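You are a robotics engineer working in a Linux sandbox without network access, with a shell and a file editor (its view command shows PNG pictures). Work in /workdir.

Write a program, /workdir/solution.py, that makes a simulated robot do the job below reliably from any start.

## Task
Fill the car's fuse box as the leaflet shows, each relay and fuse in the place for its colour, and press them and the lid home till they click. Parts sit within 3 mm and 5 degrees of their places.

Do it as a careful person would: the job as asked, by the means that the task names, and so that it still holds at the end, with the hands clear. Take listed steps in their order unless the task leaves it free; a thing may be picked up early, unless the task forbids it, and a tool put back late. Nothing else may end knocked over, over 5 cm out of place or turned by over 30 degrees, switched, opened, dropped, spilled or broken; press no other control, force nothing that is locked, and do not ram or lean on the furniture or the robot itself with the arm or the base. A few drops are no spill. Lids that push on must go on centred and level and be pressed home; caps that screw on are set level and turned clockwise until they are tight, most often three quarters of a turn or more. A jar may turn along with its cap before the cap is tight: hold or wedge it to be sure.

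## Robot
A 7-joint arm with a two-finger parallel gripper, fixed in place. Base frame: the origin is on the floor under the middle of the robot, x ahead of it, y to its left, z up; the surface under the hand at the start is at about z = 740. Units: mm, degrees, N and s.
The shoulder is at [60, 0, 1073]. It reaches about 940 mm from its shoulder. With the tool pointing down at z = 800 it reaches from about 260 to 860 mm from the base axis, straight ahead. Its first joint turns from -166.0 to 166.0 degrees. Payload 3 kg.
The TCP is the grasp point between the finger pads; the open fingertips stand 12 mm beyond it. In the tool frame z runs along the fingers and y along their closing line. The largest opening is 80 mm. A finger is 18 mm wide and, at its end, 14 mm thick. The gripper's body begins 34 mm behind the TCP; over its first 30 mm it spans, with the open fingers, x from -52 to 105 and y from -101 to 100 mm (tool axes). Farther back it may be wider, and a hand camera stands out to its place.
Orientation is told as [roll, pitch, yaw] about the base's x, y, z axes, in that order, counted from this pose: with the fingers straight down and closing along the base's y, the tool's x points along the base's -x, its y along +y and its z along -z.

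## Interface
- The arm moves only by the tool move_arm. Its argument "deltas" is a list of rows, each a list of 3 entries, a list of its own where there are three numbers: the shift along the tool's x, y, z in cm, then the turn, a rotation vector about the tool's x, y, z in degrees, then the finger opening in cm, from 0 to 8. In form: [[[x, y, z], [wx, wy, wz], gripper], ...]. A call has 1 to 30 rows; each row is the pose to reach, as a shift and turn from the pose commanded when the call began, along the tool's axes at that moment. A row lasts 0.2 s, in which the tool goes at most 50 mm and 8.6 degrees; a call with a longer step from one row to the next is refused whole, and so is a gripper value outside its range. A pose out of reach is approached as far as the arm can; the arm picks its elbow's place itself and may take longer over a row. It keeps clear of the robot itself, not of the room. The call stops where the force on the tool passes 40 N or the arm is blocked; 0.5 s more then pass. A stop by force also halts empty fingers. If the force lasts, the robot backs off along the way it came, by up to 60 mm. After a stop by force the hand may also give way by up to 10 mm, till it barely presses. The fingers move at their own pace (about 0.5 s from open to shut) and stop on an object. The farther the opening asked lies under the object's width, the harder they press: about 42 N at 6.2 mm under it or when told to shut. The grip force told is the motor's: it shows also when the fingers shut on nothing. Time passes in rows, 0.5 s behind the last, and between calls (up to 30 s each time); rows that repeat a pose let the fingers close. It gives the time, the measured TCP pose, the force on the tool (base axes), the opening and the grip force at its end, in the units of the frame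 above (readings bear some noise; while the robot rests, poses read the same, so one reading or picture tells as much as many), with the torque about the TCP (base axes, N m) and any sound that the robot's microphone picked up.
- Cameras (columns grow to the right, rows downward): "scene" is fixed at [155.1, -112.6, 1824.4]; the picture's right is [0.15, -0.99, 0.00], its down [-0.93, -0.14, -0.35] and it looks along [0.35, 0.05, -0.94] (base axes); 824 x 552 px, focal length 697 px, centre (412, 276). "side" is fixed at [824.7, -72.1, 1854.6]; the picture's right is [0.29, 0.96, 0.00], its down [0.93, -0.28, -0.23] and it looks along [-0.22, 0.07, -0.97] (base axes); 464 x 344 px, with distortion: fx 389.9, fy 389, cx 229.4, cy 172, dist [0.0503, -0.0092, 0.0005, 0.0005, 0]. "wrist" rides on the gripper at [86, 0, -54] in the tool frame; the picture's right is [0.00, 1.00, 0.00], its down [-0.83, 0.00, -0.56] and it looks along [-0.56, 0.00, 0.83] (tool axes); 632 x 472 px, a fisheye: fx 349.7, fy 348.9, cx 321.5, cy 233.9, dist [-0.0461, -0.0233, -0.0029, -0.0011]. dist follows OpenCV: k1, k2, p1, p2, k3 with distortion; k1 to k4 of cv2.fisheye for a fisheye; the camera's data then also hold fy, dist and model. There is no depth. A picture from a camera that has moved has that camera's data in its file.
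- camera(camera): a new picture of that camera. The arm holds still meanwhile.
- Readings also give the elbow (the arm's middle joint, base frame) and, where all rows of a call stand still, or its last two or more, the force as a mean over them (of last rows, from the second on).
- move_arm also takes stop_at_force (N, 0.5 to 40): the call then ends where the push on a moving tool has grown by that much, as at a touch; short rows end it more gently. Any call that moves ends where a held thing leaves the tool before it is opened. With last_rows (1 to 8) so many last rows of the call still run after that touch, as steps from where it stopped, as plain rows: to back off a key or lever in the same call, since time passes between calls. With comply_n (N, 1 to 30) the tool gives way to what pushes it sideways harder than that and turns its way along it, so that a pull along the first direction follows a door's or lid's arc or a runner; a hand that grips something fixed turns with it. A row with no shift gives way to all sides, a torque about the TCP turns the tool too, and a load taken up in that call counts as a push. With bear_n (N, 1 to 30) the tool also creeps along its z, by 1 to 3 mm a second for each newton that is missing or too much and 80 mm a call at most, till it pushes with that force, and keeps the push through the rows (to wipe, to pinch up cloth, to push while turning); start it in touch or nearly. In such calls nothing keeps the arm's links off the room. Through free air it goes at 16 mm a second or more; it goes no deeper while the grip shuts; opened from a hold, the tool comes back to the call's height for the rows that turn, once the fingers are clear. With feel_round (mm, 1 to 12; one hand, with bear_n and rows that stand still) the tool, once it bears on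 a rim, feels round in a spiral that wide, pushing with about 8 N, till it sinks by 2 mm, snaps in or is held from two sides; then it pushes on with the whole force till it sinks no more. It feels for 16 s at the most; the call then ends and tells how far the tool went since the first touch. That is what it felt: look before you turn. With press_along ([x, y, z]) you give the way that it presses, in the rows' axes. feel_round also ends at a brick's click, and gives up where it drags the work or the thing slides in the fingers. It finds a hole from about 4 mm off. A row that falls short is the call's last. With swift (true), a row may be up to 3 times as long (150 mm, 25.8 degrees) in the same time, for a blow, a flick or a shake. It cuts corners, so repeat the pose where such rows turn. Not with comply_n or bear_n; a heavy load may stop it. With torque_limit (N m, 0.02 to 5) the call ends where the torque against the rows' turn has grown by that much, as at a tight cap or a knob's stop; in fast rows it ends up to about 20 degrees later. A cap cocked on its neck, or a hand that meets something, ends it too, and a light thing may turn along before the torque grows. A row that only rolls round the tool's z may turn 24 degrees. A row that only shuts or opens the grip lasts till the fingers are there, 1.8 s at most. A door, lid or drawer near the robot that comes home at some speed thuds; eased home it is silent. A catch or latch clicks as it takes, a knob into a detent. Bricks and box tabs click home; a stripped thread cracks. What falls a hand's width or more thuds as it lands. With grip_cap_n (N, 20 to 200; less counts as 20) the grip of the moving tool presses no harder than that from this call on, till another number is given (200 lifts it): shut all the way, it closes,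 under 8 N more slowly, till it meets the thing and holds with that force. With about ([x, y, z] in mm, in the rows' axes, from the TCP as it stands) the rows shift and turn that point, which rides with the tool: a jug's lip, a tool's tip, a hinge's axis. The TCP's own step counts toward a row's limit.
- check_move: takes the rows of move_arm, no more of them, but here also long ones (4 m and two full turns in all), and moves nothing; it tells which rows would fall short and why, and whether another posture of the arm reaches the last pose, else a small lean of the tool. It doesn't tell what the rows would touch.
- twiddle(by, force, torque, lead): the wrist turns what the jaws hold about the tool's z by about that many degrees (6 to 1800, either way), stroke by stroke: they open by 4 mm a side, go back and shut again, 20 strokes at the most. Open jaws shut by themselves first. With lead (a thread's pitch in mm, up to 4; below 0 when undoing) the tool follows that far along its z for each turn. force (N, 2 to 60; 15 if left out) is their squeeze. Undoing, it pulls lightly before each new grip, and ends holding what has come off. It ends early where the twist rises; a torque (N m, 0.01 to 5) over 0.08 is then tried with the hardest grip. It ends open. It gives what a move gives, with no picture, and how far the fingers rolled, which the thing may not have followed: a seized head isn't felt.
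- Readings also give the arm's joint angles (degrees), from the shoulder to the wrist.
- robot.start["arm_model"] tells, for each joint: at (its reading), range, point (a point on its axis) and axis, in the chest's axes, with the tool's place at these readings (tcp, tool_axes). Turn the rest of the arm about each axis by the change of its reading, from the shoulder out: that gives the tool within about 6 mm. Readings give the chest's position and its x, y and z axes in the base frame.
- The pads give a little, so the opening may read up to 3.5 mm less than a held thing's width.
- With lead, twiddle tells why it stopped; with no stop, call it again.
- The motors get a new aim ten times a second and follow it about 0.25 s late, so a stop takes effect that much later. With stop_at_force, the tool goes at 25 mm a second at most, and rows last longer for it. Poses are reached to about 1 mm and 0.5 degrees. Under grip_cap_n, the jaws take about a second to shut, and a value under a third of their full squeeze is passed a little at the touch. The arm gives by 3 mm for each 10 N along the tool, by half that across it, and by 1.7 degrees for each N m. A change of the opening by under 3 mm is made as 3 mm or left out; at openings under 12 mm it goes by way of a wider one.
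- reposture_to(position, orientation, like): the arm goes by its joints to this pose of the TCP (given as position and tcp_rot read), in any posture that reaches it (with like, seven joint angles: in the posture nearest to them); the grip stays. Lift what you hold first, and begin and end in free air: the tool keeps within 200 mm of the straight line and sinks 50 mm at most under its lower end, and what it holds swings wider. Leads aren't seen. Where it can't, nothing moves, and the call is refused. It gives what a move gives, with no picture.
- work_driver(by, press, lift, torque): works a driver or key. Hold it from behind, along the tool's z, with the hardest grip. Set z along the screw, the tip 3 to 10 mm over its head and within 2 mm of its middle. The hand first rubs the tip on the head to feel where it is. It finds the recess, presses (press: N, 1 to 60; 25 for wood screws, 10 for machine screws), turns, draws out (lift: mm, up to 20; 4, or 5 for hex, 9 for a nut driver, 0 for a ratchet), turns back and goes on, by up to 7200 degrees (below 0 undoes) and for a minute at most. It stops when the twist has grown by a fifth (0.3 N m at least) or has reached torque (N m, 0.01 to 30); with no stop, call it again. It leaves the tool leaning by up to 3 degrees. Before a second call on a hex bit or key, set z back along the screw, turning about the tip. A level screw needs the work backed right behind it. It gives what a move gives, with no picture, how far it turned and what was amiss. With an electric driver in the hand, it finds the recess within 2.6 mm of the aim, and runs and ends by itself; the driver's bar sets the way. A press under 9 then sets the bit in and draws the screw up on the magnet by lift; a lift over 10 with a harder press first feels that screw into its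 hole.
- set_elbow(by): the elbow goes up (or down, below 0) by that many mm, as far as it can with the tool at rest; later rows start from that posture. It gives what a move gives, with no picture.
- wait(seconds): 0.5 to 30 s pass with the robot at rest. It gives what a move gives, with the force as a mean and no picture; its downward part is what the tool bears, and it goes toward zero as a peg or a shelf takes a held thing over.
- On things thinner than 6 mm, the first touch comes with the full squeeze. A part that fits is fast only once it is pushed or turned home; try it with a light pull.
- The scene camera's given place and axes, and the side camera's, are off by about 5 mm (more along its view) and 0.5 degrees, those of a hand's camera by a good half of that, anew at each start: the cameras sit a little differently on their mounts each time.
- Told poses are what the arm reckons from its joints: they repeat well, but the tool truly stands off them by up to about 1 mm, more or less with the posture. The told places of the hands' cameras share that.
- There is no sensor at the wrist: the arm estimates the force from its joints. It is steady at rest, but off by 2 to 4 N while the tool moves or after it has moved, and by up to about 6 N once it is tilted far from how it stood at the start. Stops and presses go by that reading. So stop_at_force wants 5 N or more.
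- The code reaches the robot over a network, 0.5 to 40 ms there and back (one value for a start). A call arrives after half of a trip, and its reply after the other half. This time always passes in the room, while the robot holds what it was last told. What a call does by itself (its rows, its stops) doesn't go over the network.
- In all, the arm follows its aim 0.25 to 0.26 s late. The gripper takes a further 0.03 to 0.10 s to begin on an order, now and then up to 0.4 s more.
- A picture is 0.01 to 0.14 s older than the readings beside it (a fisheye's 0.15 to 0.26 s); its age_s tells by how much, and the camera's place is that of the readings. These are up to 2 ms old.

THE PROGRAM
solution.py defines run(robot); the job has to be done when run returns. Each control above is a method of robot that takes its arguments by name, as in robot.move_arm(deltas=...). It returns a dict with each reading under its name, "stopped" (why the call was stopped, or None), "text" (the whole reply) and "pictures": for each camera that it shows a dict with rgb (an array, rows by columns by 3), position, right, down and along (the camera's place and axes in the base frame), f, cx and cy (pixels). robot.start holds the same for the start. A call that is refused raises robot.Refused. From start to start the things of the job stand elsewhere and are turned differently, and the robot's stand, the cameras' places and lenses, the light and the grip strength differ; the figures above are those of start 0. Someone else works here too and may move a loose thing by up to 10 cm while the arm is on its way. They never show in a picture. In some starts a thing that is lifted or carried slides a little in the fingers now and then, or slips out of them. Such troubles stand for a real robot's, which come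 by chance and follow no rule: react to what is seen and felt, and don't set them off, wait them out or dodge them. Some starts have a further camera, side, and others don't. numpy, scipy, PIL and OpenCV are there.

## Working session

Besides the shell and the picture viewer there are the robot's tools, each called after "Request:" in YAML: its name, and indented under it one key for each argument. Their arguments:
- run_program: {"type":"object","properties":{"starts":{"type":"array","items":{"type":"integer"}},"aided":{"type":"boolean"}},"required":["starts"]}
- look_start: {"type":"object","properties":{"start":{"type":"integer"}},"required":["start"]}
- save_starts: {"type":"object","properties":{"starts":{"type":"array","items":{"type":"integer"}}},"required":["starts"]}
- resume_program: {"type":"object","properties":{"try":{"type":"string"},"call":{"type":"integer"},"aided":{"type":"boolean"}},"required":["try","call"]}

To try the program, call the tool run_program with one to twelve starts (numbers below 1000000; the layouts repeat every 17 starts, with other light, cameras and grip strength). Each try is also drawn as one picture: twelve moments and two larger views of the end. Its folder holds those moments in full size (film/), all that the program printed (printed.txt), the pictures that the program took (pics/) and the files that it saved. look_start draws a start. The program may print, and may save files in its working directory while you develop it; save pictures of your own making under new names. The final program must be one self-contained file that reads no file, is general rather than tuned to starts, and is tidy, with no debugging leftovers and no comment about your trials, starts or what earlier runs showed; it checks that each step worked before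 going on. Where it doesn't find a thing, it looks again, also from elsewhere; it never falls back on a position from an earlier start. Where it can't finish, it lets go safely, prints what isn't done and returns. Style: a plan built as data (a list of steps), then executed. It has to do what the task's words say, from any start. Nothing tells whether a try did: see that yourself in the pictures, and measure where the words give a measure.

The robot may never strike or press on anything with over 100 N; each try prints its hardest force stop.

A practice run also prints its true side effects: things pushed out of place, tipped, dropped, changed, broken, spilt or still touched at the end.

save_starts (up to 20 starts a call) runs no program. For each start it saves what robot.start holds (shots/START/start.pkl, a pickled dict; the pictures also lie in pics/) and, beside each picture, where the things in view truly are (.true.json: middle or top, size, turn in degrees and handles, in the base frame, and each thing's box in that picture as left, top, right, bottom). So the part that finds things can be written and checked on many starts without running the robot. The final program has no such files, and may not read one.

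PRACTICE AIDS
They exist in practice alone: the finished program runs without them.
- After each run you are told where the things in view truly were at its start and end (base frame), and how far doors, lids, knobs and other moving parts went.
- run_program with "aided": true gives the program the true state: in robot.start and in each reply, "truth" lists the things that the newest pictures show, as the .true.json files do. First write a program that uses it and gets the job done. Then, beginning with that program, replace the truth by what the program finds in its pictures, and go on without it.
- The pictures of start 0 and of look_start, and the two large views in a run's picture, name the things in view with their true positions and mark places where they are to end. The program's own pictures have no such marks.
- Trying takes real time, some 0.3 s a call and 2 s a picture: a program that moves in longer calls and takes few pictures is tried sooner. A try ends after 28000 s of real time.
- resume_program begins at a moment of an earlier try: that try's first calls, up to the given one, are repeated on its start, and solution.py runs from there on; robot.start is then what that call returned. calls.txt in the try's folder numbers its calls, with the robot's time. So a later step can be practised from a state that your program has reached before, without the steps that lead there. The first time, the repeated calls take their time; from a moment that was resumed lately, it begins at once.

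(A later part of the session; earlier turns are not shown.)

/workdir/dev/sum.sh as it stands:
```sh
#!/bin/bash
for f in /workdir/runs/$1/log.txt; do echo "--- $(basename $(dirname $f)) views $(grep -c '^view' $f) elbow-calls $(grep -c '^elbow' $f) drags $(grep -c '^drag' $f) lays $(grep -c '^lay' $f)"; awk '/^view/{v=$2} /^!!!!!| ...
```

Request:
run_program:
  starts: [17,18,19,20]
  aided: true

```text
start 17: the program ran to its end; ended at 2532 s after 1956 calls; force stops 2, the hardest at 40 N; side effects: none; picture: runs/031_start17/film.png
truly, at the start (base frame, mm): fuse box middle [605.0, 20.0, 765.0], turned -90.0 degrees; blue fuse middle [695.0, 279.0, 748.0], turned -3.0 degrees; orange fuse middle [456.0, 261.0, 744.0], turned -33.0 degrees; yellow fuse middle [645.0, 220.0, 767.0], turned -90.0 degrees; green fuse middle [524.0, 241.0, 744.0], turned -141.0 degrees; yellow fuse middle [585.0, 300.0, 767.0], turned -90.0 degrees; red fuse middle [645.0, 340.0, 767.0], turned -90.0 degrees; green fuse middle [695.0, 383.0, 744.0], turned 170.0 degrees; orange fuse middle [459.0, 173.0, 744.0], turned 27.0 degrees; white relay middle [489.0, -332.0, 750.0], turned -16.0 degrees; black relay middle [555.0, -165.0, 768.0], turned -90.0 degrees; blue relay middle [733.0, -133.0, 756.0], turned 68.0 degrees; black relay middle [498.0, -380.0, 750.0], turned 162.0 degrees; green relay middle [555.0, -265.0, 768.0], turned -90.0 degrees; clear lid middle [713.0, -335.0, 777.0], turned -127.0 degrees; relay stand middle [630.0, -265.0, 750.0], turned -90.0 degrees
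truly, at the end (base frame, mm): fuse box middle [605.0, 20.0, 765.0], turned -90.0 degrees; blue fuse middle [581.0, 93.0, 789.0], turned -90.0 degrees; orange fuse middle [581.0, 72.0, 789.0], turned -90.0 degrees; yellow fuse middle [581.0, 9.0, 789.0], turned -90.0 degrees; green fuse middle [581.0, -33.0, 789.0], turned -90.0 degrees; yellow fuse middle [581.0, 51.0, 789.0], turned -90.0 degrees; red fuse middle [581.0, -12.0, 789.0], turned -90.0 degrees; green fuse middle [581.0, 30.0, 789.0], turned 90.0 degrees; orange fuse middle [581.0, -54.0, 789.0], turned -90.0 degrees; white relay middle [637.0, 88.0, 793.0], turned -90.0 degrees; black relay middle [637.0, 54.0, 793.0], turned -90.0 degrees; blue relay middle [637.0, 20.0, 792.0], turned 90.0 degrees; black relay middle [637.0, -14.0, 793.0], turned 90.0 degrees; green relay middle [637.0, -48.0, 793.0], turned -90.0 degrees; clear lid middle [605.0, 20.0, 804.0], turned -90.0 degrees; fuse box leaflet middle [892.0, 23.0, 873.0], turned -92.0 degrees
Cannot press the green fuse home: the green fuse did not click.
Done.

start 18: the program ran to its end; ended at 2629 s after 1947 calls; force stops 1, the hardest at 40 N; side effects: none; picture: runs/031_start18/film.png
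truly, at the start (base frame, mm): fuse box middle [491.0, 397.0, 765.0], turned 26.0 degrees; blue fuse middle [285.0, 506.0, 744.0], turned -170.0 degrees; orange fuse middle [215.0, 630.0, 744.0], turned -145.0 degrees; yellow fuse middle [370.0, 479.0, 747.0], turned -65.0 degrees; green fuse middle [279.0, 619.0, 767.0], turned -45.0 degrees; yellow fuse middle [364.0, 708.0, 744.0], turned 115.0 degrees; red fuse middle [473.0, 567.0, 744.0], turned -29.0 degrees; green fuse middle [411.0, 651.0, 744.0], turned -177.0 degrees; orange fuse middle [364.0, 534.0, 767.0], turned -45.0 degrees; white relay middle [734.0, 26.0, 750.0], turned -26.0 degrees; black relay middle [564.0, 232.0, 750.0], turned 94.0 degrees; blue relay middle [683.0, 345.0, 758.0], turned 136.0 degrees; black relay middle [674.0, 93.0, 750.0], turned 99.0 degrees; green relay middle [688.0, 175.0, 768.0], turned -44.0 degrees; clear lid middle [843.0, 243.0, 780.0], turned -150.0 degrees; relay stand middle [740.0, 229.0, 750.0], turned -44.0 degrees
truly, at the end (base frame, mm): fuse box middle [491.0, 397.0, 765.0], turned 26.0 degrees; blue fuse middle [436.0, 342.0, 789.0], turned 26.0 degrees; orange fuse middle [568.0, 408.0, 789.0], turned 26.0 degrees; yellow fuse middle [474.0, 361.0, 789.0], turned 26.0 degrees; green fuse middle [493.0, 370.0, 789.0], turned 26.0 degrees; yellow fuse middle [511.0, 380.0, 789.0], turned 26.0 degrees; red fuse middle [530.0, 389.0, 789.0], turned 26.0 degrees; green fuse middle [461.0, 356.0, 811.0], turned -156.0 degrees; orange fuse middle [455.0, 352.0, 789.0], turned 26.0 degrees; white relay middle [416.0, 395.0, 792.0], turned 26.0 degrees; black relay middle [508.0, 440.0, 792.0], turned 26.0 degrees; blue relay middle [477.0, 425.0,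 793.0], turned 26.0 degrees; black relay middle [447.0, 410.0, 792.0], turned 26.0 degrees; green relay middle [538.0, 455.0, 793.0], turned 26.0 degrees; clear lid middle [212.0, 348.0, 772.0], turned -45.0 degrees; fuse box leaflet middle [651.0, 675.0, 873.0], turned -43.0 degrees
Cannot press the green fuse home: no green fuse is to be seen.
Cannot press the green fuse home: no green fuse is to be seen.
Not done: press the green fuse home; press the lid home; take the hand away

start 19: the program ran to its end; ended at 3143 s after 2364 calls; force stops 0; side effects: fb fuse on the floor; picture: runs/031_start19/film.png
truly, at the start (base frame, mm): fuse box middle [578.0, 398.0, 765.0], turned 41.0 degrees; blue fuse middle [395.0, 679.0, 767.0], turned -46.0 degrees; orange fuse middle [380.0, 608.0, 767.0], turned -46.0 degrees; yellow fuse middle [451.0, 621.0, 767.0], turned -46.0 degrees; green fuse middle [324.0, 666.0, 767.0], turned -46.0 degrees; yellow fuse middle [338.0, 741.0, 748.0], turned 132.0 degrees; red fuse middle [421.0, 725.0, 747.0], turned 8.0 degrees; green fuse middle [423.0, 650.0, 767.0], turned -46.0 degrees; orange fuse middle [481.0, 659.0, 747.0], turned 44.0 degrees; white relay middle [695.0, 109.0, 750.0], turned -78.0 degrees; black relay middle [594.0, 236.0, 750.0], turned 135.0 degrees; blue relay middle [698.0, 234.0, 768.0], turned -48.0 degrees; black relay middle [761.0, 50.0, 750.0], turned 108.0 degrees; green relay middle [732.0, 197.0, 768.0], turned -48.0 degrees; clear lid middle [817.0, 275.0, 780.0], turned -48.0 degrees; fuse stand middle [387.0, 644.0, 751.0], turned -46.0 degrees
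truly, at the end (base frame, mm): fuse box middle [578.0, 398.0, 765.0], turned 41.0 degrees; blue fuse middle [538.0, 332.0, 789.0], turned -139.0 degrees; orange fuse middle [554.0, 345.0, 789.0], turned 41.0 degrees; yellow fuse middle [570.0, 359.0, 789.0], turned 41.0 degrees; green fuse middle [633.0, 415.0, 789.0], turned -139.0 degrees; yellow fuse middle [601.0, 387.0, 789.0], turned -139.0 degrees; red fuse middle [617.0, 401.0, 789.0], turned -139.0 degrees; green fuse middle [586.0, 373.0, 789.0], turned 41.0 degrees; orange fuse middle [363.0, 170.0, 4.0], turned 5.0 degrees; white relay middle [506.0, 377.0, 792.0], turned 41.0 degrees; black relay middle [582.0, 445.0, 792.0], turned 41.0 degrees; blue relay middle [556.0, 422.0, 792.0], turned -139.0 degrees; black relay middle [531.0, 400.0, 793.0], turned 41.0 degrees; green relay middle [608.0, 467.0, 792.0], turned 41.0 degrees; clear lid middle [249.0, 400.0, 772.0], turned -45.0 degrees
Cannot press the orange fuse home: no orange fuse is to be seen.
Cannot press the orange fuse home: no orange fuse is to be seen.
Not done: press the orange fuse home; press the lid home; take the hand away

start 20: the program ran to its end; ended at 2792 s after 2085 calls; force stops 1, the hardest at 40 N; side effects: none; picture: runs/031_start20/film.png
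truly, at the start (base frame, mm): fuse box middle [605.0, -130.0, 765.0], turned -90.0 degrees; blue fuse middle [533.0, 223.0, 744.0], turned -81.0 degrees; orange fuse middle [638.0, 24.0, 744.0], turned 80.0 degrees; yellow fuse middle [645.0, 70.0, 767.0], turned -90.0 degrees; green fuse middle [699.0, 46.0, 744.0], turned -113.0 degrees; yellow fuse middle [585.0, 150.0, 767.0], turned -90.0 degrees; red fuse middle [645.0, 190.0, 767.0], turned -90.0 degrees; green fuse middle [602.0, 242.0, 744.0], turned -41.0 degrees; orange fuse middle [532.0, 130.0, 744.0], turned -112.0 degrees; white relay middle [555.0, -465.0, 768.0], turned -90.0 degrees; black relay middle [546.0, -276.0, 750.0], turned -5.0 degrees; blue relay middle [663.0, -283.0, 756.0], turned 90.0 degrees; black relay middle [469.0, -498.0, 750.0], turned 165.0 degrees; green relay middle [555.0, -415.0, 768.0], turned -90.0 degrees; clear lid middle [691.0, -479.0, 780.0], turned -122.0 degrees; fuse stand middle [615.0, 130.0, 751.0], turned -90.0 degrees
truly, at the end (base frame, mm): fuse box middle [605.0, -130.0, 765.0], turned -90.0 degrees; blue fuse middle [581.0, -56.0, 789.0], turned -90.0 degrees; orange fuse middle [581.0, -203.0, 789.0], turned -90.0 degrees; yellow fuse middle [581.0, -98.0, 789.0], turned 90.0 degrees; green fuse middle [635.0, -183.0, 815.0], turned -168.0 degrees; yellow fuse middle [581.0, -140.0, 789.0], turned -90.0 degrees; red fuse middle [581.0, -161.0, 789.0], turned 90.0 degrees; green fuse middle [581.0, -119.0, 789.0], turned -90.0 degrees; orange fuse middle [581.0, -77.0, 789.0], turned 90.0 degrees; white relay middle [637.0, -62.0, 792.0], turned -90.0 degrees; black relay middle [637.0, -164.0, 792.0], turned -90.0 degrees; blue relay middle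 [637.0, -130.0, 792.0], turned -90.0 degrees; black relay middle [637.0, -96.0, 793.0], turned -90.0 degrees; green relay middle [637.0, -198.0, 792.0], turned -90.0 degrees; clear lid middle [352.0, -275.0, 772.0], turned -90.0 degrees; relay stand middle [630.0, -415.0, 750.0], turned -90.0 degrees
Cannot press the green fuse home: no green fuse is to be seen.
Cannot press the green fuse home: no green fuse is to be seen.
Not done: press the green fuse home; press the lid home; take the hand away
```

```bash
cd /workdir; dev/sum.sh '031_*' 100 40 | grep -v "chaos\|was not where it had been"; grep -c CHAOS runs/031*/log.txt
```

```text
--- 031_start17 views 221 elbow-calls 27 drags 2 lays 13
79: the fingers missed the blue fuse [581.2 -53.5 806.5] [-0.3 -0.8 1.2] 12.85
105: put down [431.3 304.2 754.4]
130: the green fuse did not click [580.2 30.3 828.6] [-1.3 -1. -1.8] 9.22
132: the green fuse did not click [581.8 30.9 828.8] [-0.7 -1. 0.1] 10.96
134: the green fuse did not click [581.8 29.9 827.4] [ 0. -0.6 0.1] 16.19
136: the green fuse did not click [581.3 30.3 828.1] [-1.2 -1.1 -1.5] 16.06
149: the green fuse did not click [579.9 30.6 830.4] [-1.2 -1.7 -0.3] 3.81
151: the green fuse did not click [581.5 30.4 830. ] [-0.1 -0.2 -1.5] 7.05
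153: the green fuse did not click [580.9 32.3 835. ] [-1.2 -0.4 -1. ] 6.95
155: the green fuse did not click [580.4 29.6 831.2] [-0.6 -0.6 -0.3] 11.68
166: put down [428.8 306.4 763. ]
--- 031_start18 views 360 elbow-calls 37 drags 0 lays 9
25: the arm stopped on its way (stopped in row 5: the held thing left the tool; the commanded pose i
82: the arm stopped on its way (stopped in row 6: the held thing left the tool; the commanded pose i
82: put down [ 81. 559.6 754.3]
91: the arm stopped on its way (stopped in row 5: the held thing left the tool; the commanded pose i
91: put down [ 95.3 538.8 754.4]
115: the arm stopped on its way (stopped in row 11: the held thing left the tool; the commanded pose
115: put down [ 95.4 558.9 754.8]
121: the green fuse is not near its last place [122.7 689.1 952.9] [ 0.5 1. -0.3] -28.77
141: the green fuse is not near its last place [548.2 459.4 922.1] [ 0. -0.2 -1.9] -11.87
152: no green fuse is to be seen [ 295.2 589.8 1029.6] [-0.2 2.6 -1.1] -13.52
163: no green fuse is to be seen [ 294.3 590.1 1029.8] [ 0.1 0.6 -1.9] 4.54
174: no green fuse is to be seen [ 295. 589.6 1029.9] [ 2. 1.1 -0.6] 1.73
185: no green fuse is to be seen [ 294.6 589.9 1029.7] [ 0.3 0.7 -1.1] -0.87
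196: no green fuse is to be seen [ 295.2 589.9 1030. ] [ 0.8 0.1 -0.9] -5.25
207: no green fuse is to be seen [ 294.9 590.3 1029.9] [-0.1 1.7 -1.4] -7.8
218: no green fuse is to be seen [ 295.6 590.4 1030.1] [-0.4 2. -0.8] -10.09
236: no green fuse is to be seen [574.3 411. 841.7] [ 0.2 0.3 -1.6] -46.49
247: no green fuse is to be seen [ 700.8 260.6 1030.9] [-0.5 0.8 -0.6] 33.11
258: no green fuse is to be seen [ 701.3 260.1 1030.7] [-0.6 0. -1. ] 33.63
269: no green fuse is to be seen [ 701.2 260.3 1031.2] [-0.1 -0.7 -2.5] 35.67
280: no green fuse is to be seen [ 701.4 261. 1030.9] [-0.5 -1.4 -1.6] 40.36
291: no green fuse is to be seen [ 702.2 261.4 1030.8] [0.5 0.5 0.5] 41.45
302: no green fuse is to be seen [ 701.7 261.5 1030.5] [-0.1 1. -0.1] 49.33
313: no green fuse is to be seen [ 702. 261.5 1031.2] [ 0.7 1.5 -1.7] 25.0
324: no green fuse is to be seen [ 701.7 262. 1030.9] [-1.3 0.9 -1. ] 26.59
335: no green fuse is to be seen [ 701.9 261.8 1030.6] [-1.2 0.2 -2.3] 25.79
346: no green fuse is to be seen [ 702.2 262.6 1030.9] [ 0.8 -0.7 -0.8] 25.23
--- 031_start19 views 442 elbow-calls 56 drags 2 lays 11
12: the arm stopped on its way (stopped in row 4: the held thing left the tool; the commanded pose i
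25: the arm stopped on its way (stopped in row 5: the held thing left the tool; the commanded pose i
110: the blue fuse did not click [545.7 339.3 835.5] [1.7 0.2 1. ] -26.15
137: the arm stopped on its way (stopped in row 5: the held thing left the tool; the commanded pose 
137: put down [155.6 632.9 754.1]
195: the orange fuse is not near its last place [ 356.9 237.2 1044. ] [-1.1 -0.3 1.7] -18.58
207: no orange fuse is to be seen [ 755.8 286.5 1030.3] [-0.2 0.9 1.2] 19.74
218: no orange fuse is to be seen [ 745.9 276.6 1029.9] [-1.3 2.7 1.1] 16.76
229: no orange fuse is to be seen [ 746. 276.8 1030.3] [-0.1 1.8 0.7] 5.44
241: no orange fuse is to be seen [ 756.6 285.3 1030.4] [ 0.9 -0.6 1.5] -8.08
262: the orange fuse is not near its last place [ 768.9 245.2 1030.2] [1.9 1.9 1.5] 8.22
274: no orange fuse is to be seen [ 670.2 -114.9 1019. ] [-1.1 2.4 0.3] 21.08
285: no orange fuse is to be seen [ 746.1 277.7 1030.7] [-0.1 -0.7 2. ] 6.13
297: no orange fuse is to be seen [ 656.7 -126.4 1015.9] [0.8 1. 1.7] 9.53
308: no orange fuse is to be seen [ 745.9 277.7 1030.1] [-0.8 2.1 0.8] 13.83
320: no orange fuse is to be seen [ 616.2 -199.2 1017.2] [1.2 2.1 1.5] 3.87
333: no orange fuse is to be seen [ 758.2 283.4 1030.1] [1.4 1.3 0.9] -5.4
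346: no orange fuse is to be seen [ 758.2 283.6 1030.3] [ 0.6 1.8 -0.6] -7.5
358: no orange fuse is to be seen [ 667.5 -111.6 1022.3] [0.4 0.6 2.3] 18.07
370: no orange fuse is to be seen [ 717. -81.3 1015.7] [-0.6 1.7 1.3] 10.74
382: no orange fuse is to be seen [ 720.2 -74.1 1022.5] [-1.6 0.4 3.7] 10.44
393: no orange fuse is to be seen [ 746.9 278.9 1030.2] [2.2 1.4 1.3] 4.86
405: no orange fuse is to be seen [ 669.1 -112.2 1021.9] [-0.6 1.1 0.8] 13.95
417: no orange fuse is to be seen [ 671.6 -109.5 1022. ] [-0.3 0.9 1.3] 10.55
--- 031_start20 views 381 elbow-calls 92 drags 2 lays 10
140: the green fuse is not near its last place [ 678.3 -158.2 924.8] [ 0.5 -1.1 0. ] 17.18
151: no green fuse is to be seen [ 631. -367.7 1028.2] [ 0.1 0.6 -1.2] 44.26
162: no green fuse is to be seen [ 631.4 -367.5 1028.4] [-0.4 -0.5 0.8] 32.85
173: no green fuse is to be seen [ 631.4 -367.8 1028.2] [ 0. -0.1 -0.6] 44.84
184: no green fuse is to be seen [ 632.4 -367.3 1027.9] [-1.1 -0.3 -0.1] 33.21
195: no green fuse is to be seen [ 632.1 -367.6 1028.1] [ 0. -0.2 -0.6] 50.4
206: no green fuse is to be seen [ 632. -367.2 1028.3] [-0.4 -0.6 -1.1] 36.86
217: no green fuse is to be seen [ 632.7 -367. 1027.7] [-0.5 -1.3 -1.1] 47.93
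228: no green fuse is to be seen [ 632.7 -368. 1028.1] [0.7 0. 1. ] 32.38
239: no green fuse is to be seen [ 632.9 -367.2 1027.9] [-0.4 0. -1.2] 52.89
259: no green fuse is to be seen [ 581.7 -212.5 840.7] [ 1. -1.4 -0.3] -23.42
270: no green fuse is to be seen [ 632.8 -367.1 1028.1] [-0.3 -0.8 -0.5] 21.39
281: no green fuse is to be seen [ 633.1 -367.1 1028.1] [-0.1 -1.1 -1.4] 28.48
292: no green fuse is to be seen [ 633.7 -366.8 1027.8] [ 0.5 -0.8 -0.7] 41.56
303: no green fuse is to be seen [ 633.5 -367.1 1028.1] [-0.2 -0.4 0.3] 30.68
314: no green fuse is to be seen [ 633.6 -366.6 1027.9] [-1.2 -0.9 -0.2] 44.97
325: no green fuse is to be seen [ 634.5 -366.3 1028.5] [-0.2 -0.7 0.2] 46.52
336: no green fuse is to be seen [ 633.8 -366.6 1028.4] [-1. -0.9 -0.8] 44.6
347: no green fuse is to be seen [ 634.2 -365.9 1028.4] [-0.5 -1.2 0.8] 46.04
358: no green fuse is to be seen [ 634.8 -366.3 1028.1] [-0.2 -1.7 -1.1] 46.44
369: no green fuse is to be seen [ 635. -366.4 1028. ] [-0.1 -1.4 0.4] 44.62
runs/031_start17/log.txt:7
runs/031_start18/log.txt:4
runs/031_start19/log.txt:9
runs/031_start20/log.txt:8
```

```bash
cd /workdir; ls; ls dev src; wc -l src/*.py; cat dev/mode.py; cat dev/chaos.py
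```

```text
data
dev
pics
runs
shots
solution.py
src
start0
v
dev:
__pycache__
build.py
chaos.py
collect.py
d.py
ed.py
exp1.py
final.py
held.py
hooks.py
lg.sh
lib.py
log.txt
mkworld.py
mode.py
mont.py
presses.py
sheet.py
sol.py
sum.sh
t1.py
t10.py
t11.py
t12.py
t13.py
t14.py
t15.py
t16.py
t17.py
t18.py
t19.py
t2.py
t20.py
t21.py
t22.py
t23.py
t24.py
t25.py
t26.py
t27.py
t28.py
t3.py
t30.py
t31.py
t32.py
t33.py
t34.py
t35.py
t36.py
t4.py
t40.py
t41.py
t5.py
t6.py
t7.py
t8.py
t9.py
wmap.py

src:
00_head.py
10_geometry.py
20_arm.py
30_camera.py
40_fit.py
45_things.py
50_parts.py
55_survey.py
60_space.py
65_plans.py
70_scene.py
80_job.py
    10 src/00_head.py
   134 src/10_geometry.py
   167 src/20_arm.py
    79 src/30_camera.py
   140 src/40_fit.py
   119 src/45_things.py
   207 src/50_parts.py
   195 src/55_survey.py
   100 src/60_space.py
   336 src/65_plans.py
   294 src/70_scene.py
   456 src/80_job.py
  2237 total
SEED=1; RATE=0.5
exec(open('/workdir/dev/chaos.py').read())
_take=Job.take; DROPPED=set(); RNG=[]
def take(self,item,grasp):
    _take(self,item,grasp); sc=self.scene; arm=self.arm
    if not RNG: RNG.append(np.random.default_rng(int(abs(sc.box.pose.p[0]*1000))+SEED))
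    rng=RNG[0]
    if item is sc.lid or item in DROPPED or rng.random()>RATE: return
    DROPPED.add(item); u=rng.random()
    if u<0.45: p=sc.box.pose.apply(rng.uniform(-1,1,3)*[100,70,0]); z=845
    elif u<0.6: p=sc.lid.pose.apply(rng.uniform(-1,1,3)*[100,70,0]); z=860
    else: p=item.pose.p+(sc.box.pose.p-item.pose.p)*rng.uniform(0,1)+rng.normal(size=3)*25; z=850
    p=np.append(p[:2],z); goal=within_reach(Pose(p,hand_turn(azimuth(p)+rng.uniform(-40,100),rng.uniform(-10,30))))
    sc.travel(goal); log('CHAOS drop',item.name,goal.p); arm.grip(70); arm.grip(0); raise Setback('chaos')
Job.take=take
```

```bash
cd /workdir; cat src/00_head.py src/10_geometry.py src/20_arm.py src/30_camera.py
```

```text
"""Fill a car's fuse box as its leaflet shows and close it with the lid."""
from contextlib import contextmanager
from copy import copy
from dataclasses import dataclass, replace
from itertools import combinations, product

import cv2
import numpy as np
from scipy import fft, ndimage, optimize
from scipy.spatial.transform import Rotation
# ---------------------------------------------------------------- geometry

TABLE = 740.0
SHOULDER = np.array([60.0, 0.0, 1073.0])
UP = np.array([0.0, 0.0, 1.0])
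FINGERS_DOWN = np.diag([-1.0, 1.0, -1.0])


def turn(axis, degrees):
    """Rotation matrix (or a stack of them) about a base axis: 'x', 'y' or 'z'."""
    angle = np.radians(degrees)
    i, j, k = {"x": (1, 2, 0), "y": (2, 0, 1), "z": (0, 1, 2)}[axis]
    matrix = np.zeros(np.shape(angle) + (3, 3))
    matrix[..., i, i] = matrix[..., j, j] = np.cos(angle)
    matrix[..., j, i] = np.sin(angle)
    matrix[..., i, j] = -np.sin(angle)
    matrix[..., k, k] = 1.0
    return matrix


def spin(vector):
    """Rotation matrix of a rotation vector in degrees."""
    return Rotation.from_rotvec(vector, degrees=True).as_matrix()


def turn_between(first, second):
    """Rotation vector in degrees from one orientation to another, in the axes of the first."""
    return Rotation.from_matrix(np.swapaxes(first, -1, -2) @ second).as_rotvec(degrees=True)


def norm(vector):
    return np.linalg.norm(vector, axis=-1)


def unit(vector):
    return vector / np.maximum(norm(vector), 1e-9)[..., None]


def dot(a, b):
    return np.sum(a * b, axis=-1)


def heading(vector):
    return np.degrees(np.arctan2(vector[..., 1], vector[..., 0]))


def level(degrees):
    """The level unit vector with this heading."""
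    return turn("z", degrees)[..., 0]


def wrap(degrees, middle=0.0):
    return (degrees - middle + 180.0) % 360.0 - 180.0 + middle


def azimuth(point):
    return heading(point - SHOULDER)


def reach(point):
    return norm((point - SHOULDER)[..., :2])


@dataclass(frozen=True)
class Pose:
    """A place and an orientation; both may be stacks."""
    p: np.ndarray
    R: np.ndarray

    def __matmul__(self, other):
        return Pose(self.p + (self.R @ other.p[..., None])[..., 0], self.R @ other.R)

    def __getitem__(self, index):
        return Pose(self.p[index], self.R[index])

    def inverse(self):
        back = np.swapaxes(self.R, -1, -2)
        return Pose(-(back @ self.p[..., None])[..., 0], back)

    def apply(self, points):
        points = np.asarray(points, float)
        return points @ np.swapaxes(self.R, -1, -2) + (self.p if self.p.ndim == 1 else self.p[..., None, :])

    def shifted(self, shift):
        return Pose(self.p + shift, self.R)

    def backed(self, distance):
        return Pose(self.p - distance * self.R[..., 2], self.R)

    def rocked(self, pivot, vector):
        """This pose turned about a point by a rotation vector in degrees, or by a stack of them."""
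        R = spin(vector)
        return Pose(pivot + R @ (self.p - pivot), R @ self.R)

    @property
    def yaw(self):
        return heading(self.R[..., 0])


def stack(poses):
    return Pose(np.array([pose.p for pose in poses]), np.array([pose.R for pose in poses]))


def flat_pose(x, y, yaw, z=TABLE):
    return Pose(np.array([x, y, z], float), turn("z", yaw))


def hand_turn(yaw, pitch=0.0, roll=0.0):
    """Tool orientation; a positive pitch lifts the camera's side of the hand."""
    return turn("z", yaw) @ turn("x", roll) @ turn("y", pitch) @ FINGERS_DOWN


def hand_angles(R):
    """Yaw, pitch and roll that hand_turn makes this orientation of."""
    yaw, roll, pitch = Rotation.from_matrix(R @ FINGERS_DOWN).as_euler("ZXY", degrees=True).T
    return yaw, pitch, roll


def corners(low, high):
    return np.array(list(product(*zip(low, high))), float)


def entry(origins, rays, low, high):
    """How far along each ray it enters an upright block; infinite where it misses."""
    inverse = 1 / np.where(np.abs(rays) < 1e-9, 1e-9, rays)
    first, second = (low - origins) * inverse, (high - origins) * inverse
    near, far = np.minimum(first, second).max(axis=-1), np.maximum(first, second).min(axis=-1)
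    return np.where((near < far) & (far > 0), near, np.inf)


def block(size, x=0.0, y=0.0, z=0.0):
    """Low and high corner of a block whose underside has its middle at x, y, z."""
    half = np.array([size[0] / 2, size[1] / 2, 0.0])
    return np.array([x, y, z]) - half, np.array([x, y, z + size[2]]) + half
# ---------------------------------------------------------------- the arm

UPPER_ARM, FOREARM, ELBOW_OFFSET, WRIST_OFFSET, HAND_LENGTH = 316.0, 384.0, 82.5, 88.0, 207.4


class Setback(Exception):
    """A step went otherwise than planned; it may be tried again after a new look."""


class Moved(Setback):
    """The table is no longer as it was seen."""


class Stuck(Setback):
    """No move has been found that would bring the step forward."""


@dataclass
class Posture:
    """The arm with its elbow up: the wrist's place, the stretch to spare and the angles from the forearm on."""
    wrist: np.ndarray
    slack: np.ndarray
    angles: np.ndarray
    settled: np.ndarray


def posture(pose):
    """The angles are the forearm's heading and dip and the three joints of the wrist."""
    upper, fore = np.hypot(UPPER_ARM, ELBOW_OFFSET), np.hypot(FOREARM, ELBOW_OFFSET)
    along = pose.R[..., 2]
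    flange = pose.p - HAND_LENGTH * along
    forearm = level(azimuth(flange))
    for _ in range(6):
        offset = unit(forearm - dot(forearm, along)[..., None] * along)
        wrist = flange - WRIST_OFFSET * offset
        span, bearing = norm(wrist - SHOULDER), azimuth(wrist)
        cosine = np.clip((span ** 2 + fore ** 2 - upper ** 2) / (2 * span * fore), -1, 1)
        dip = np.arccos(cosine) + np.arctan2(ELBOW_OFFSET, FOREARM) - np.arcsin((wrist[..., 2] - SHOULDER[2]) / span)
        forearm = np.cos(dip)[..., None] * level(bearing) - np.sin(dip)[..., None] * UP
    left = level(bearing + 90)
    twist = np.degrees(np.arctan2(dot(along, left), dot(along, np.cross(left, forearm))))
    bend = np.degrees(np.arccos(np.clip(dot(forearm, along), -1, 1)))
    last = wrap(np.degrees(np.arctan2(dot(forearm, pose.R[..., 1]), -dot(forearm, pose.R[..., 0]))), -45.0)
    settled = dot(unit(forearm - dot(forearm, along)[..., None] * along), offset) > 0.995
    return Posture(wrist, upper + fore - span, np.stack([bearing, np.degrees(dip), twist, bend, last], axis=-1), settled)


def strain(hands):
    """A cost for poses near the limits of the arm; infinite beyond them."""
    arm = posture(hands)
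    twist, bend, last = np.abs(arm.angles[..., 2]), arm.angles[..., 3], np.abs(arm.angles[..., 4] + 45)
    cost = 0.02 * np.maximum(0, 25 - arm.slack) + 0.01 * np.maximum(0, last - 125) + 0.015 * np.maximum(0, twist - 100)
    within = (arm.slack > 5) & (arm.slack < 470) & (twist < 155) & (bend > 12) & (bend < 165) & (last < 155)
    return np.where(within & arm.settled, cost, np.inf)


def within_reach(poses):
    """The poses, drawn toward the robot as far as need be."""
    return poses.shifted(-1.1 * np.maximum(0, 4 - posture(poses).slack)[..., None] * level(azimuth(poses.p)))


def sweep(start, goal):
    """Poses of a swing round the robot, both ends included, in which the wrist's joints turn evenly."""
    first, last = (np.array([reach(pose.p), azimuth(pose.p), pose.p[2], *posture(pose).angles]) for pose in (start, goal))
    r, bearing, z, *angles = np.linspace(first, last, 400).T
    places = SHOULDER + r[:, None] * level(bearing)
    places[:, 2] = z
    R = np.eye(3)
    for axis, angle in zip("zyxyxy", angles + [90.0]):
        R = R @ turn(axis, angle)
    steps = np.maximum(norm(np.diff(places, axis=0)) / 32, norm(turn_between(R[:-1], R[1:])) / 6.8)
    progress = np.append(0, np.cumsum(steps + 1e-6))
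    rows = np.rint(np.interp(np.linspace(0, progress[-1], int(progress[-1]) + 2), progress, np.arange(400)))
    return Pose(places, R)[rows.astype(int)]


def straight(start, goal, step=30.0):
    """Poses along the straight way from the start to the goal."""
    rotation = turn_between(start.R, goal.R)
    count = int(max(1, np.ceil(norm(goal.p - start.p) / step), np.ceil(norm(rotation) / 7.5)))
    return [Pose(start.p + (goal.p - start.p) * k, start.R @ spin(rotation * k))
            for k in np.arange(1, count + 1) / count]


def ramp(needs, slope):
    """The lowest profile over these needs that changes by no more than slope from row to row."""
    rows = np.arange(len(needs))
    return np.max(needs - slope * np.abs(rows[:, None] - rows), axis=1)


class Arm:
    """Moves the tool and keeps track of the pose that was commanded."""

    def __init__(self, robot):
        self.robot = robot
        self.reading = robot.start
        self.aim = self.pose
        self.opening = 80.0
        self.sounds = []

    @property
    def pose(self):
        told = Rotation.from_euler("xyz", self.reading["tcp_rot"], degrees=True).as_matrix()
        return Pose(np.array(self.reading["position"], float), told @ FINGERS_DOWN)

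    @property
    def force(self):
        return np.array(self.reading["wrist_force"], float)

    @property
    def torque(self):
        return np.array(self.reading["wrist_torque"], float)

    @property
    def width(self):
        return float(self.reading["grip_width"])

    def _rows(self, poses):
        return [[(self.aim.R.T @ (pose.p - self.aim.p) / 10).tolist(),
                 turn_between(self.aim.R, pose.R).tolist(), self.opening / 10] for pose in poses]

    def follow(self, poses, **options):
        """Run through the poses, one to a row; False if the robot stopped on the way."""
        while poses:
            count = 1
            while (count < min(30, len(poses))
                   and norm(turn_between(self.aim.R, poses[count].R)) < 165):
                count += 1
            batch, poses = poses[:count], poses[count:]
            self.reading = self.robot.move_arm(deltas=self._rows(batch), **options)
            if self.reading.get("heard"):
                self.sounds.append(str(self.reading["heard"]))
            if self.reading["stopped"] or any(key.startswith("out of reach") for key in self.reading):
                if not self.reading["stopped"]:  # dev
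                    log("reach", [(k, v) for k, v in self.reading.items() if k.startswith("out of")], self.reading["joint angles"], posture(batch[-1]).angles.round())
                self.aim = self.pose
                return False
            self.aim = batch[-1]
        return True

    def line(self, goal, step=30.0, **options):
        return self.follow(straight(self.aim, goal, step), **options)

    def settle(self, goal, tolerance=0.25):
        """Bring the measured pose onto the goal, which the arm alone misses by a millimetre."""
        for _ in range(5):
            miss, askew = goal.p - self.pose.p, turn_between(self.pose.R, goal.R)
            if norm(miss[:2]) < tolerance and abs(miss[2]) < 2 * tolerance and norm(askew) < 0.5:
                break
            if not self.line(Pose(self.aim.p + 0.8 * miss, self.aim.R @ spin(0.7 * askew))):
                return False
        return True

    @property
    def elbow_drift(self):
        """How far the elbow has strayed to a side of the upright plane through shoulder and wrist."""
        return dot(self.reading["elbow"] - SHOULDER, level(azimuth(posture(self.pose).wrist) + 90))

    def raise_elbow(self):
        if abs(self.elbow_drift) > 50:
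            before = self.elbow_drift, self.reading["joint angles"], posture(self.pose).angles.round()  # dev
            self.reading = self.robot.set_elbow(by=300)
            log("elbow", *before, self.elbow_drift, self.reading["joint angles"])

    def grip(self, opening, force=200.0):
        self.opening = float(np.clip(opening, 0, 80))
        self.follow([self.aim] * (2 if force > 100 else 8), grip_cap_n=force)
# ---------------------------------------------------------------- pictures

CAMERA_ON_HAND = np.array([86.0, 0.0, -54.0])


def hand_blocks(opening):
    """The fingers and the gripper's body as blocks in the tool frame."""
    fingers = [block((width, thickness, length), y=side * (opening / 2 + inset + thickness / 2), z=z)
               for side in (-1, 1)
               for width, thickness, length, inset, z in ((18, 14, 17, 0, -5), (20, 20, 13, 0, -18),
                                                          (21, 25, 16, 1.5, -34))]
    return fingers + [block((64, 202, 70), z=-104)]


class View:
    """A picture with its camera model."""

    def __init__(self, picture, hand=None, opening=80.0):
        self.rgb = np.ascontiguousarray(picture["rgb"])
        self.told = Pose(np.array(picture["position"], float),
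                         np.array([picture["right"], picture["down"], picture["along"]], float).T)
        self.camera = self.told
        self.focal = np.array([picture["f"], picture.get("fy", picture["f"])])
        self.centre = np.array([picture["cx"], picture["cy"]])
        self.fisheye = picture["dist"] if picture.get("model") == "fisheye" else None
        self.hand = hand
        self.opening = opening
        self.smooth = cv2.GaussianBlur(self.rgb.astype(np.float32), (0, 0), 0.7)
        self.clear = self._clear_pixels()

    def _clear_pixels(self):
        """Pixels that show the room rather than the hand or the rim of the lens."""
        height, width = self.rgb.shape[:2]
        clear = np.ones((height // 4, width // 4), np.uint8)
        if self.hand is not None:
            rays = self.ray(np.dstack(np.meshgrid(np.arange(width // 4), np.arange(height // 4))) * 4 + 1.5)
            clear[rays @ self.camera.R[:, 2] < 0.56] = 0
            eye = self.hand.inverse().apply(self.camera.p)
            for low, high in hand_blocks(self.opening):
                clear[np.isfinite(entry(eye, rays @ self.hand.R, low - 3, high + 3))] = 0
        clear[[0, -1]] = clear[:, [0, -1]] = 0
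        return cv2.resize(clear, (width, height), interpolation=cv2.INTER_NEAREST)

    def project(self, points, camera=None):
        camera = camera or self.camera
        q = (points - camera.p) @ camera.R
        radius = np.hypot(q[..., 0], q[..., 1]) + 1e-9
        if self.fisheye is None:
            scale = 1 / np.maximum(q[..., 2], 1e-3)
        else:
            angle = np.minimum(np.arctan2(radius, q[..., 2]), 1.35)
            k, square = self.fisheye, angle * angle
            scale = angle * (1 + square * (k[0] + square * (k[1] + square * (k[2] + square * k[3])))) / radius
        return q[..., :2] * scale[..., None] * self.focal + self.centre

    def ray(self, pixels):
        """Unit directions in the base frame that these pixels look along."""
        q = (np.asarray(pixels, float) - self.centre) / self.focal
        radius = norm(q) + 1e-9
        if self.fisheye is None:
            angle = np.arctan(radius)
        else:
            angles = np.linspace(0, 1.35, 400)
            angle = np.interp(radius, angles * np.polyval(np.append(self.fisheye[::-1], 1), angles ** 2), angles)
        across = q * (np.sin(angle) / radius)[..., None]
        return np.concatenate([across, np.cos(angle)[..., None]], axis=-1) @ self.camera.R.T

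    def on_level(self, pixels, z):
        ray = self.ray(pixels)
        return self.camera.p + ray * ((z - self.camera.p[2]) / np.minimum(ray[..., 2], -1e-3))[..., None]


def sample(image, pixels):
    """Values of an image at fractional pixels of any shape; zero outside it."""
    flat = pixels.reshape(-1, 2).astype(np.float32)
    width = min(len(flat), 4096)
    padded = np.resize(flat, (-(-len(flat) // width), width, 2))
    values = cv2.remap(image, padded, None, cv2.INTER_LINEAR)
    return values.reshape((-1,) + image.shape[2:])[:len(flat)].reshape(pixels.shape[:-1] + image.shape[2:])
```

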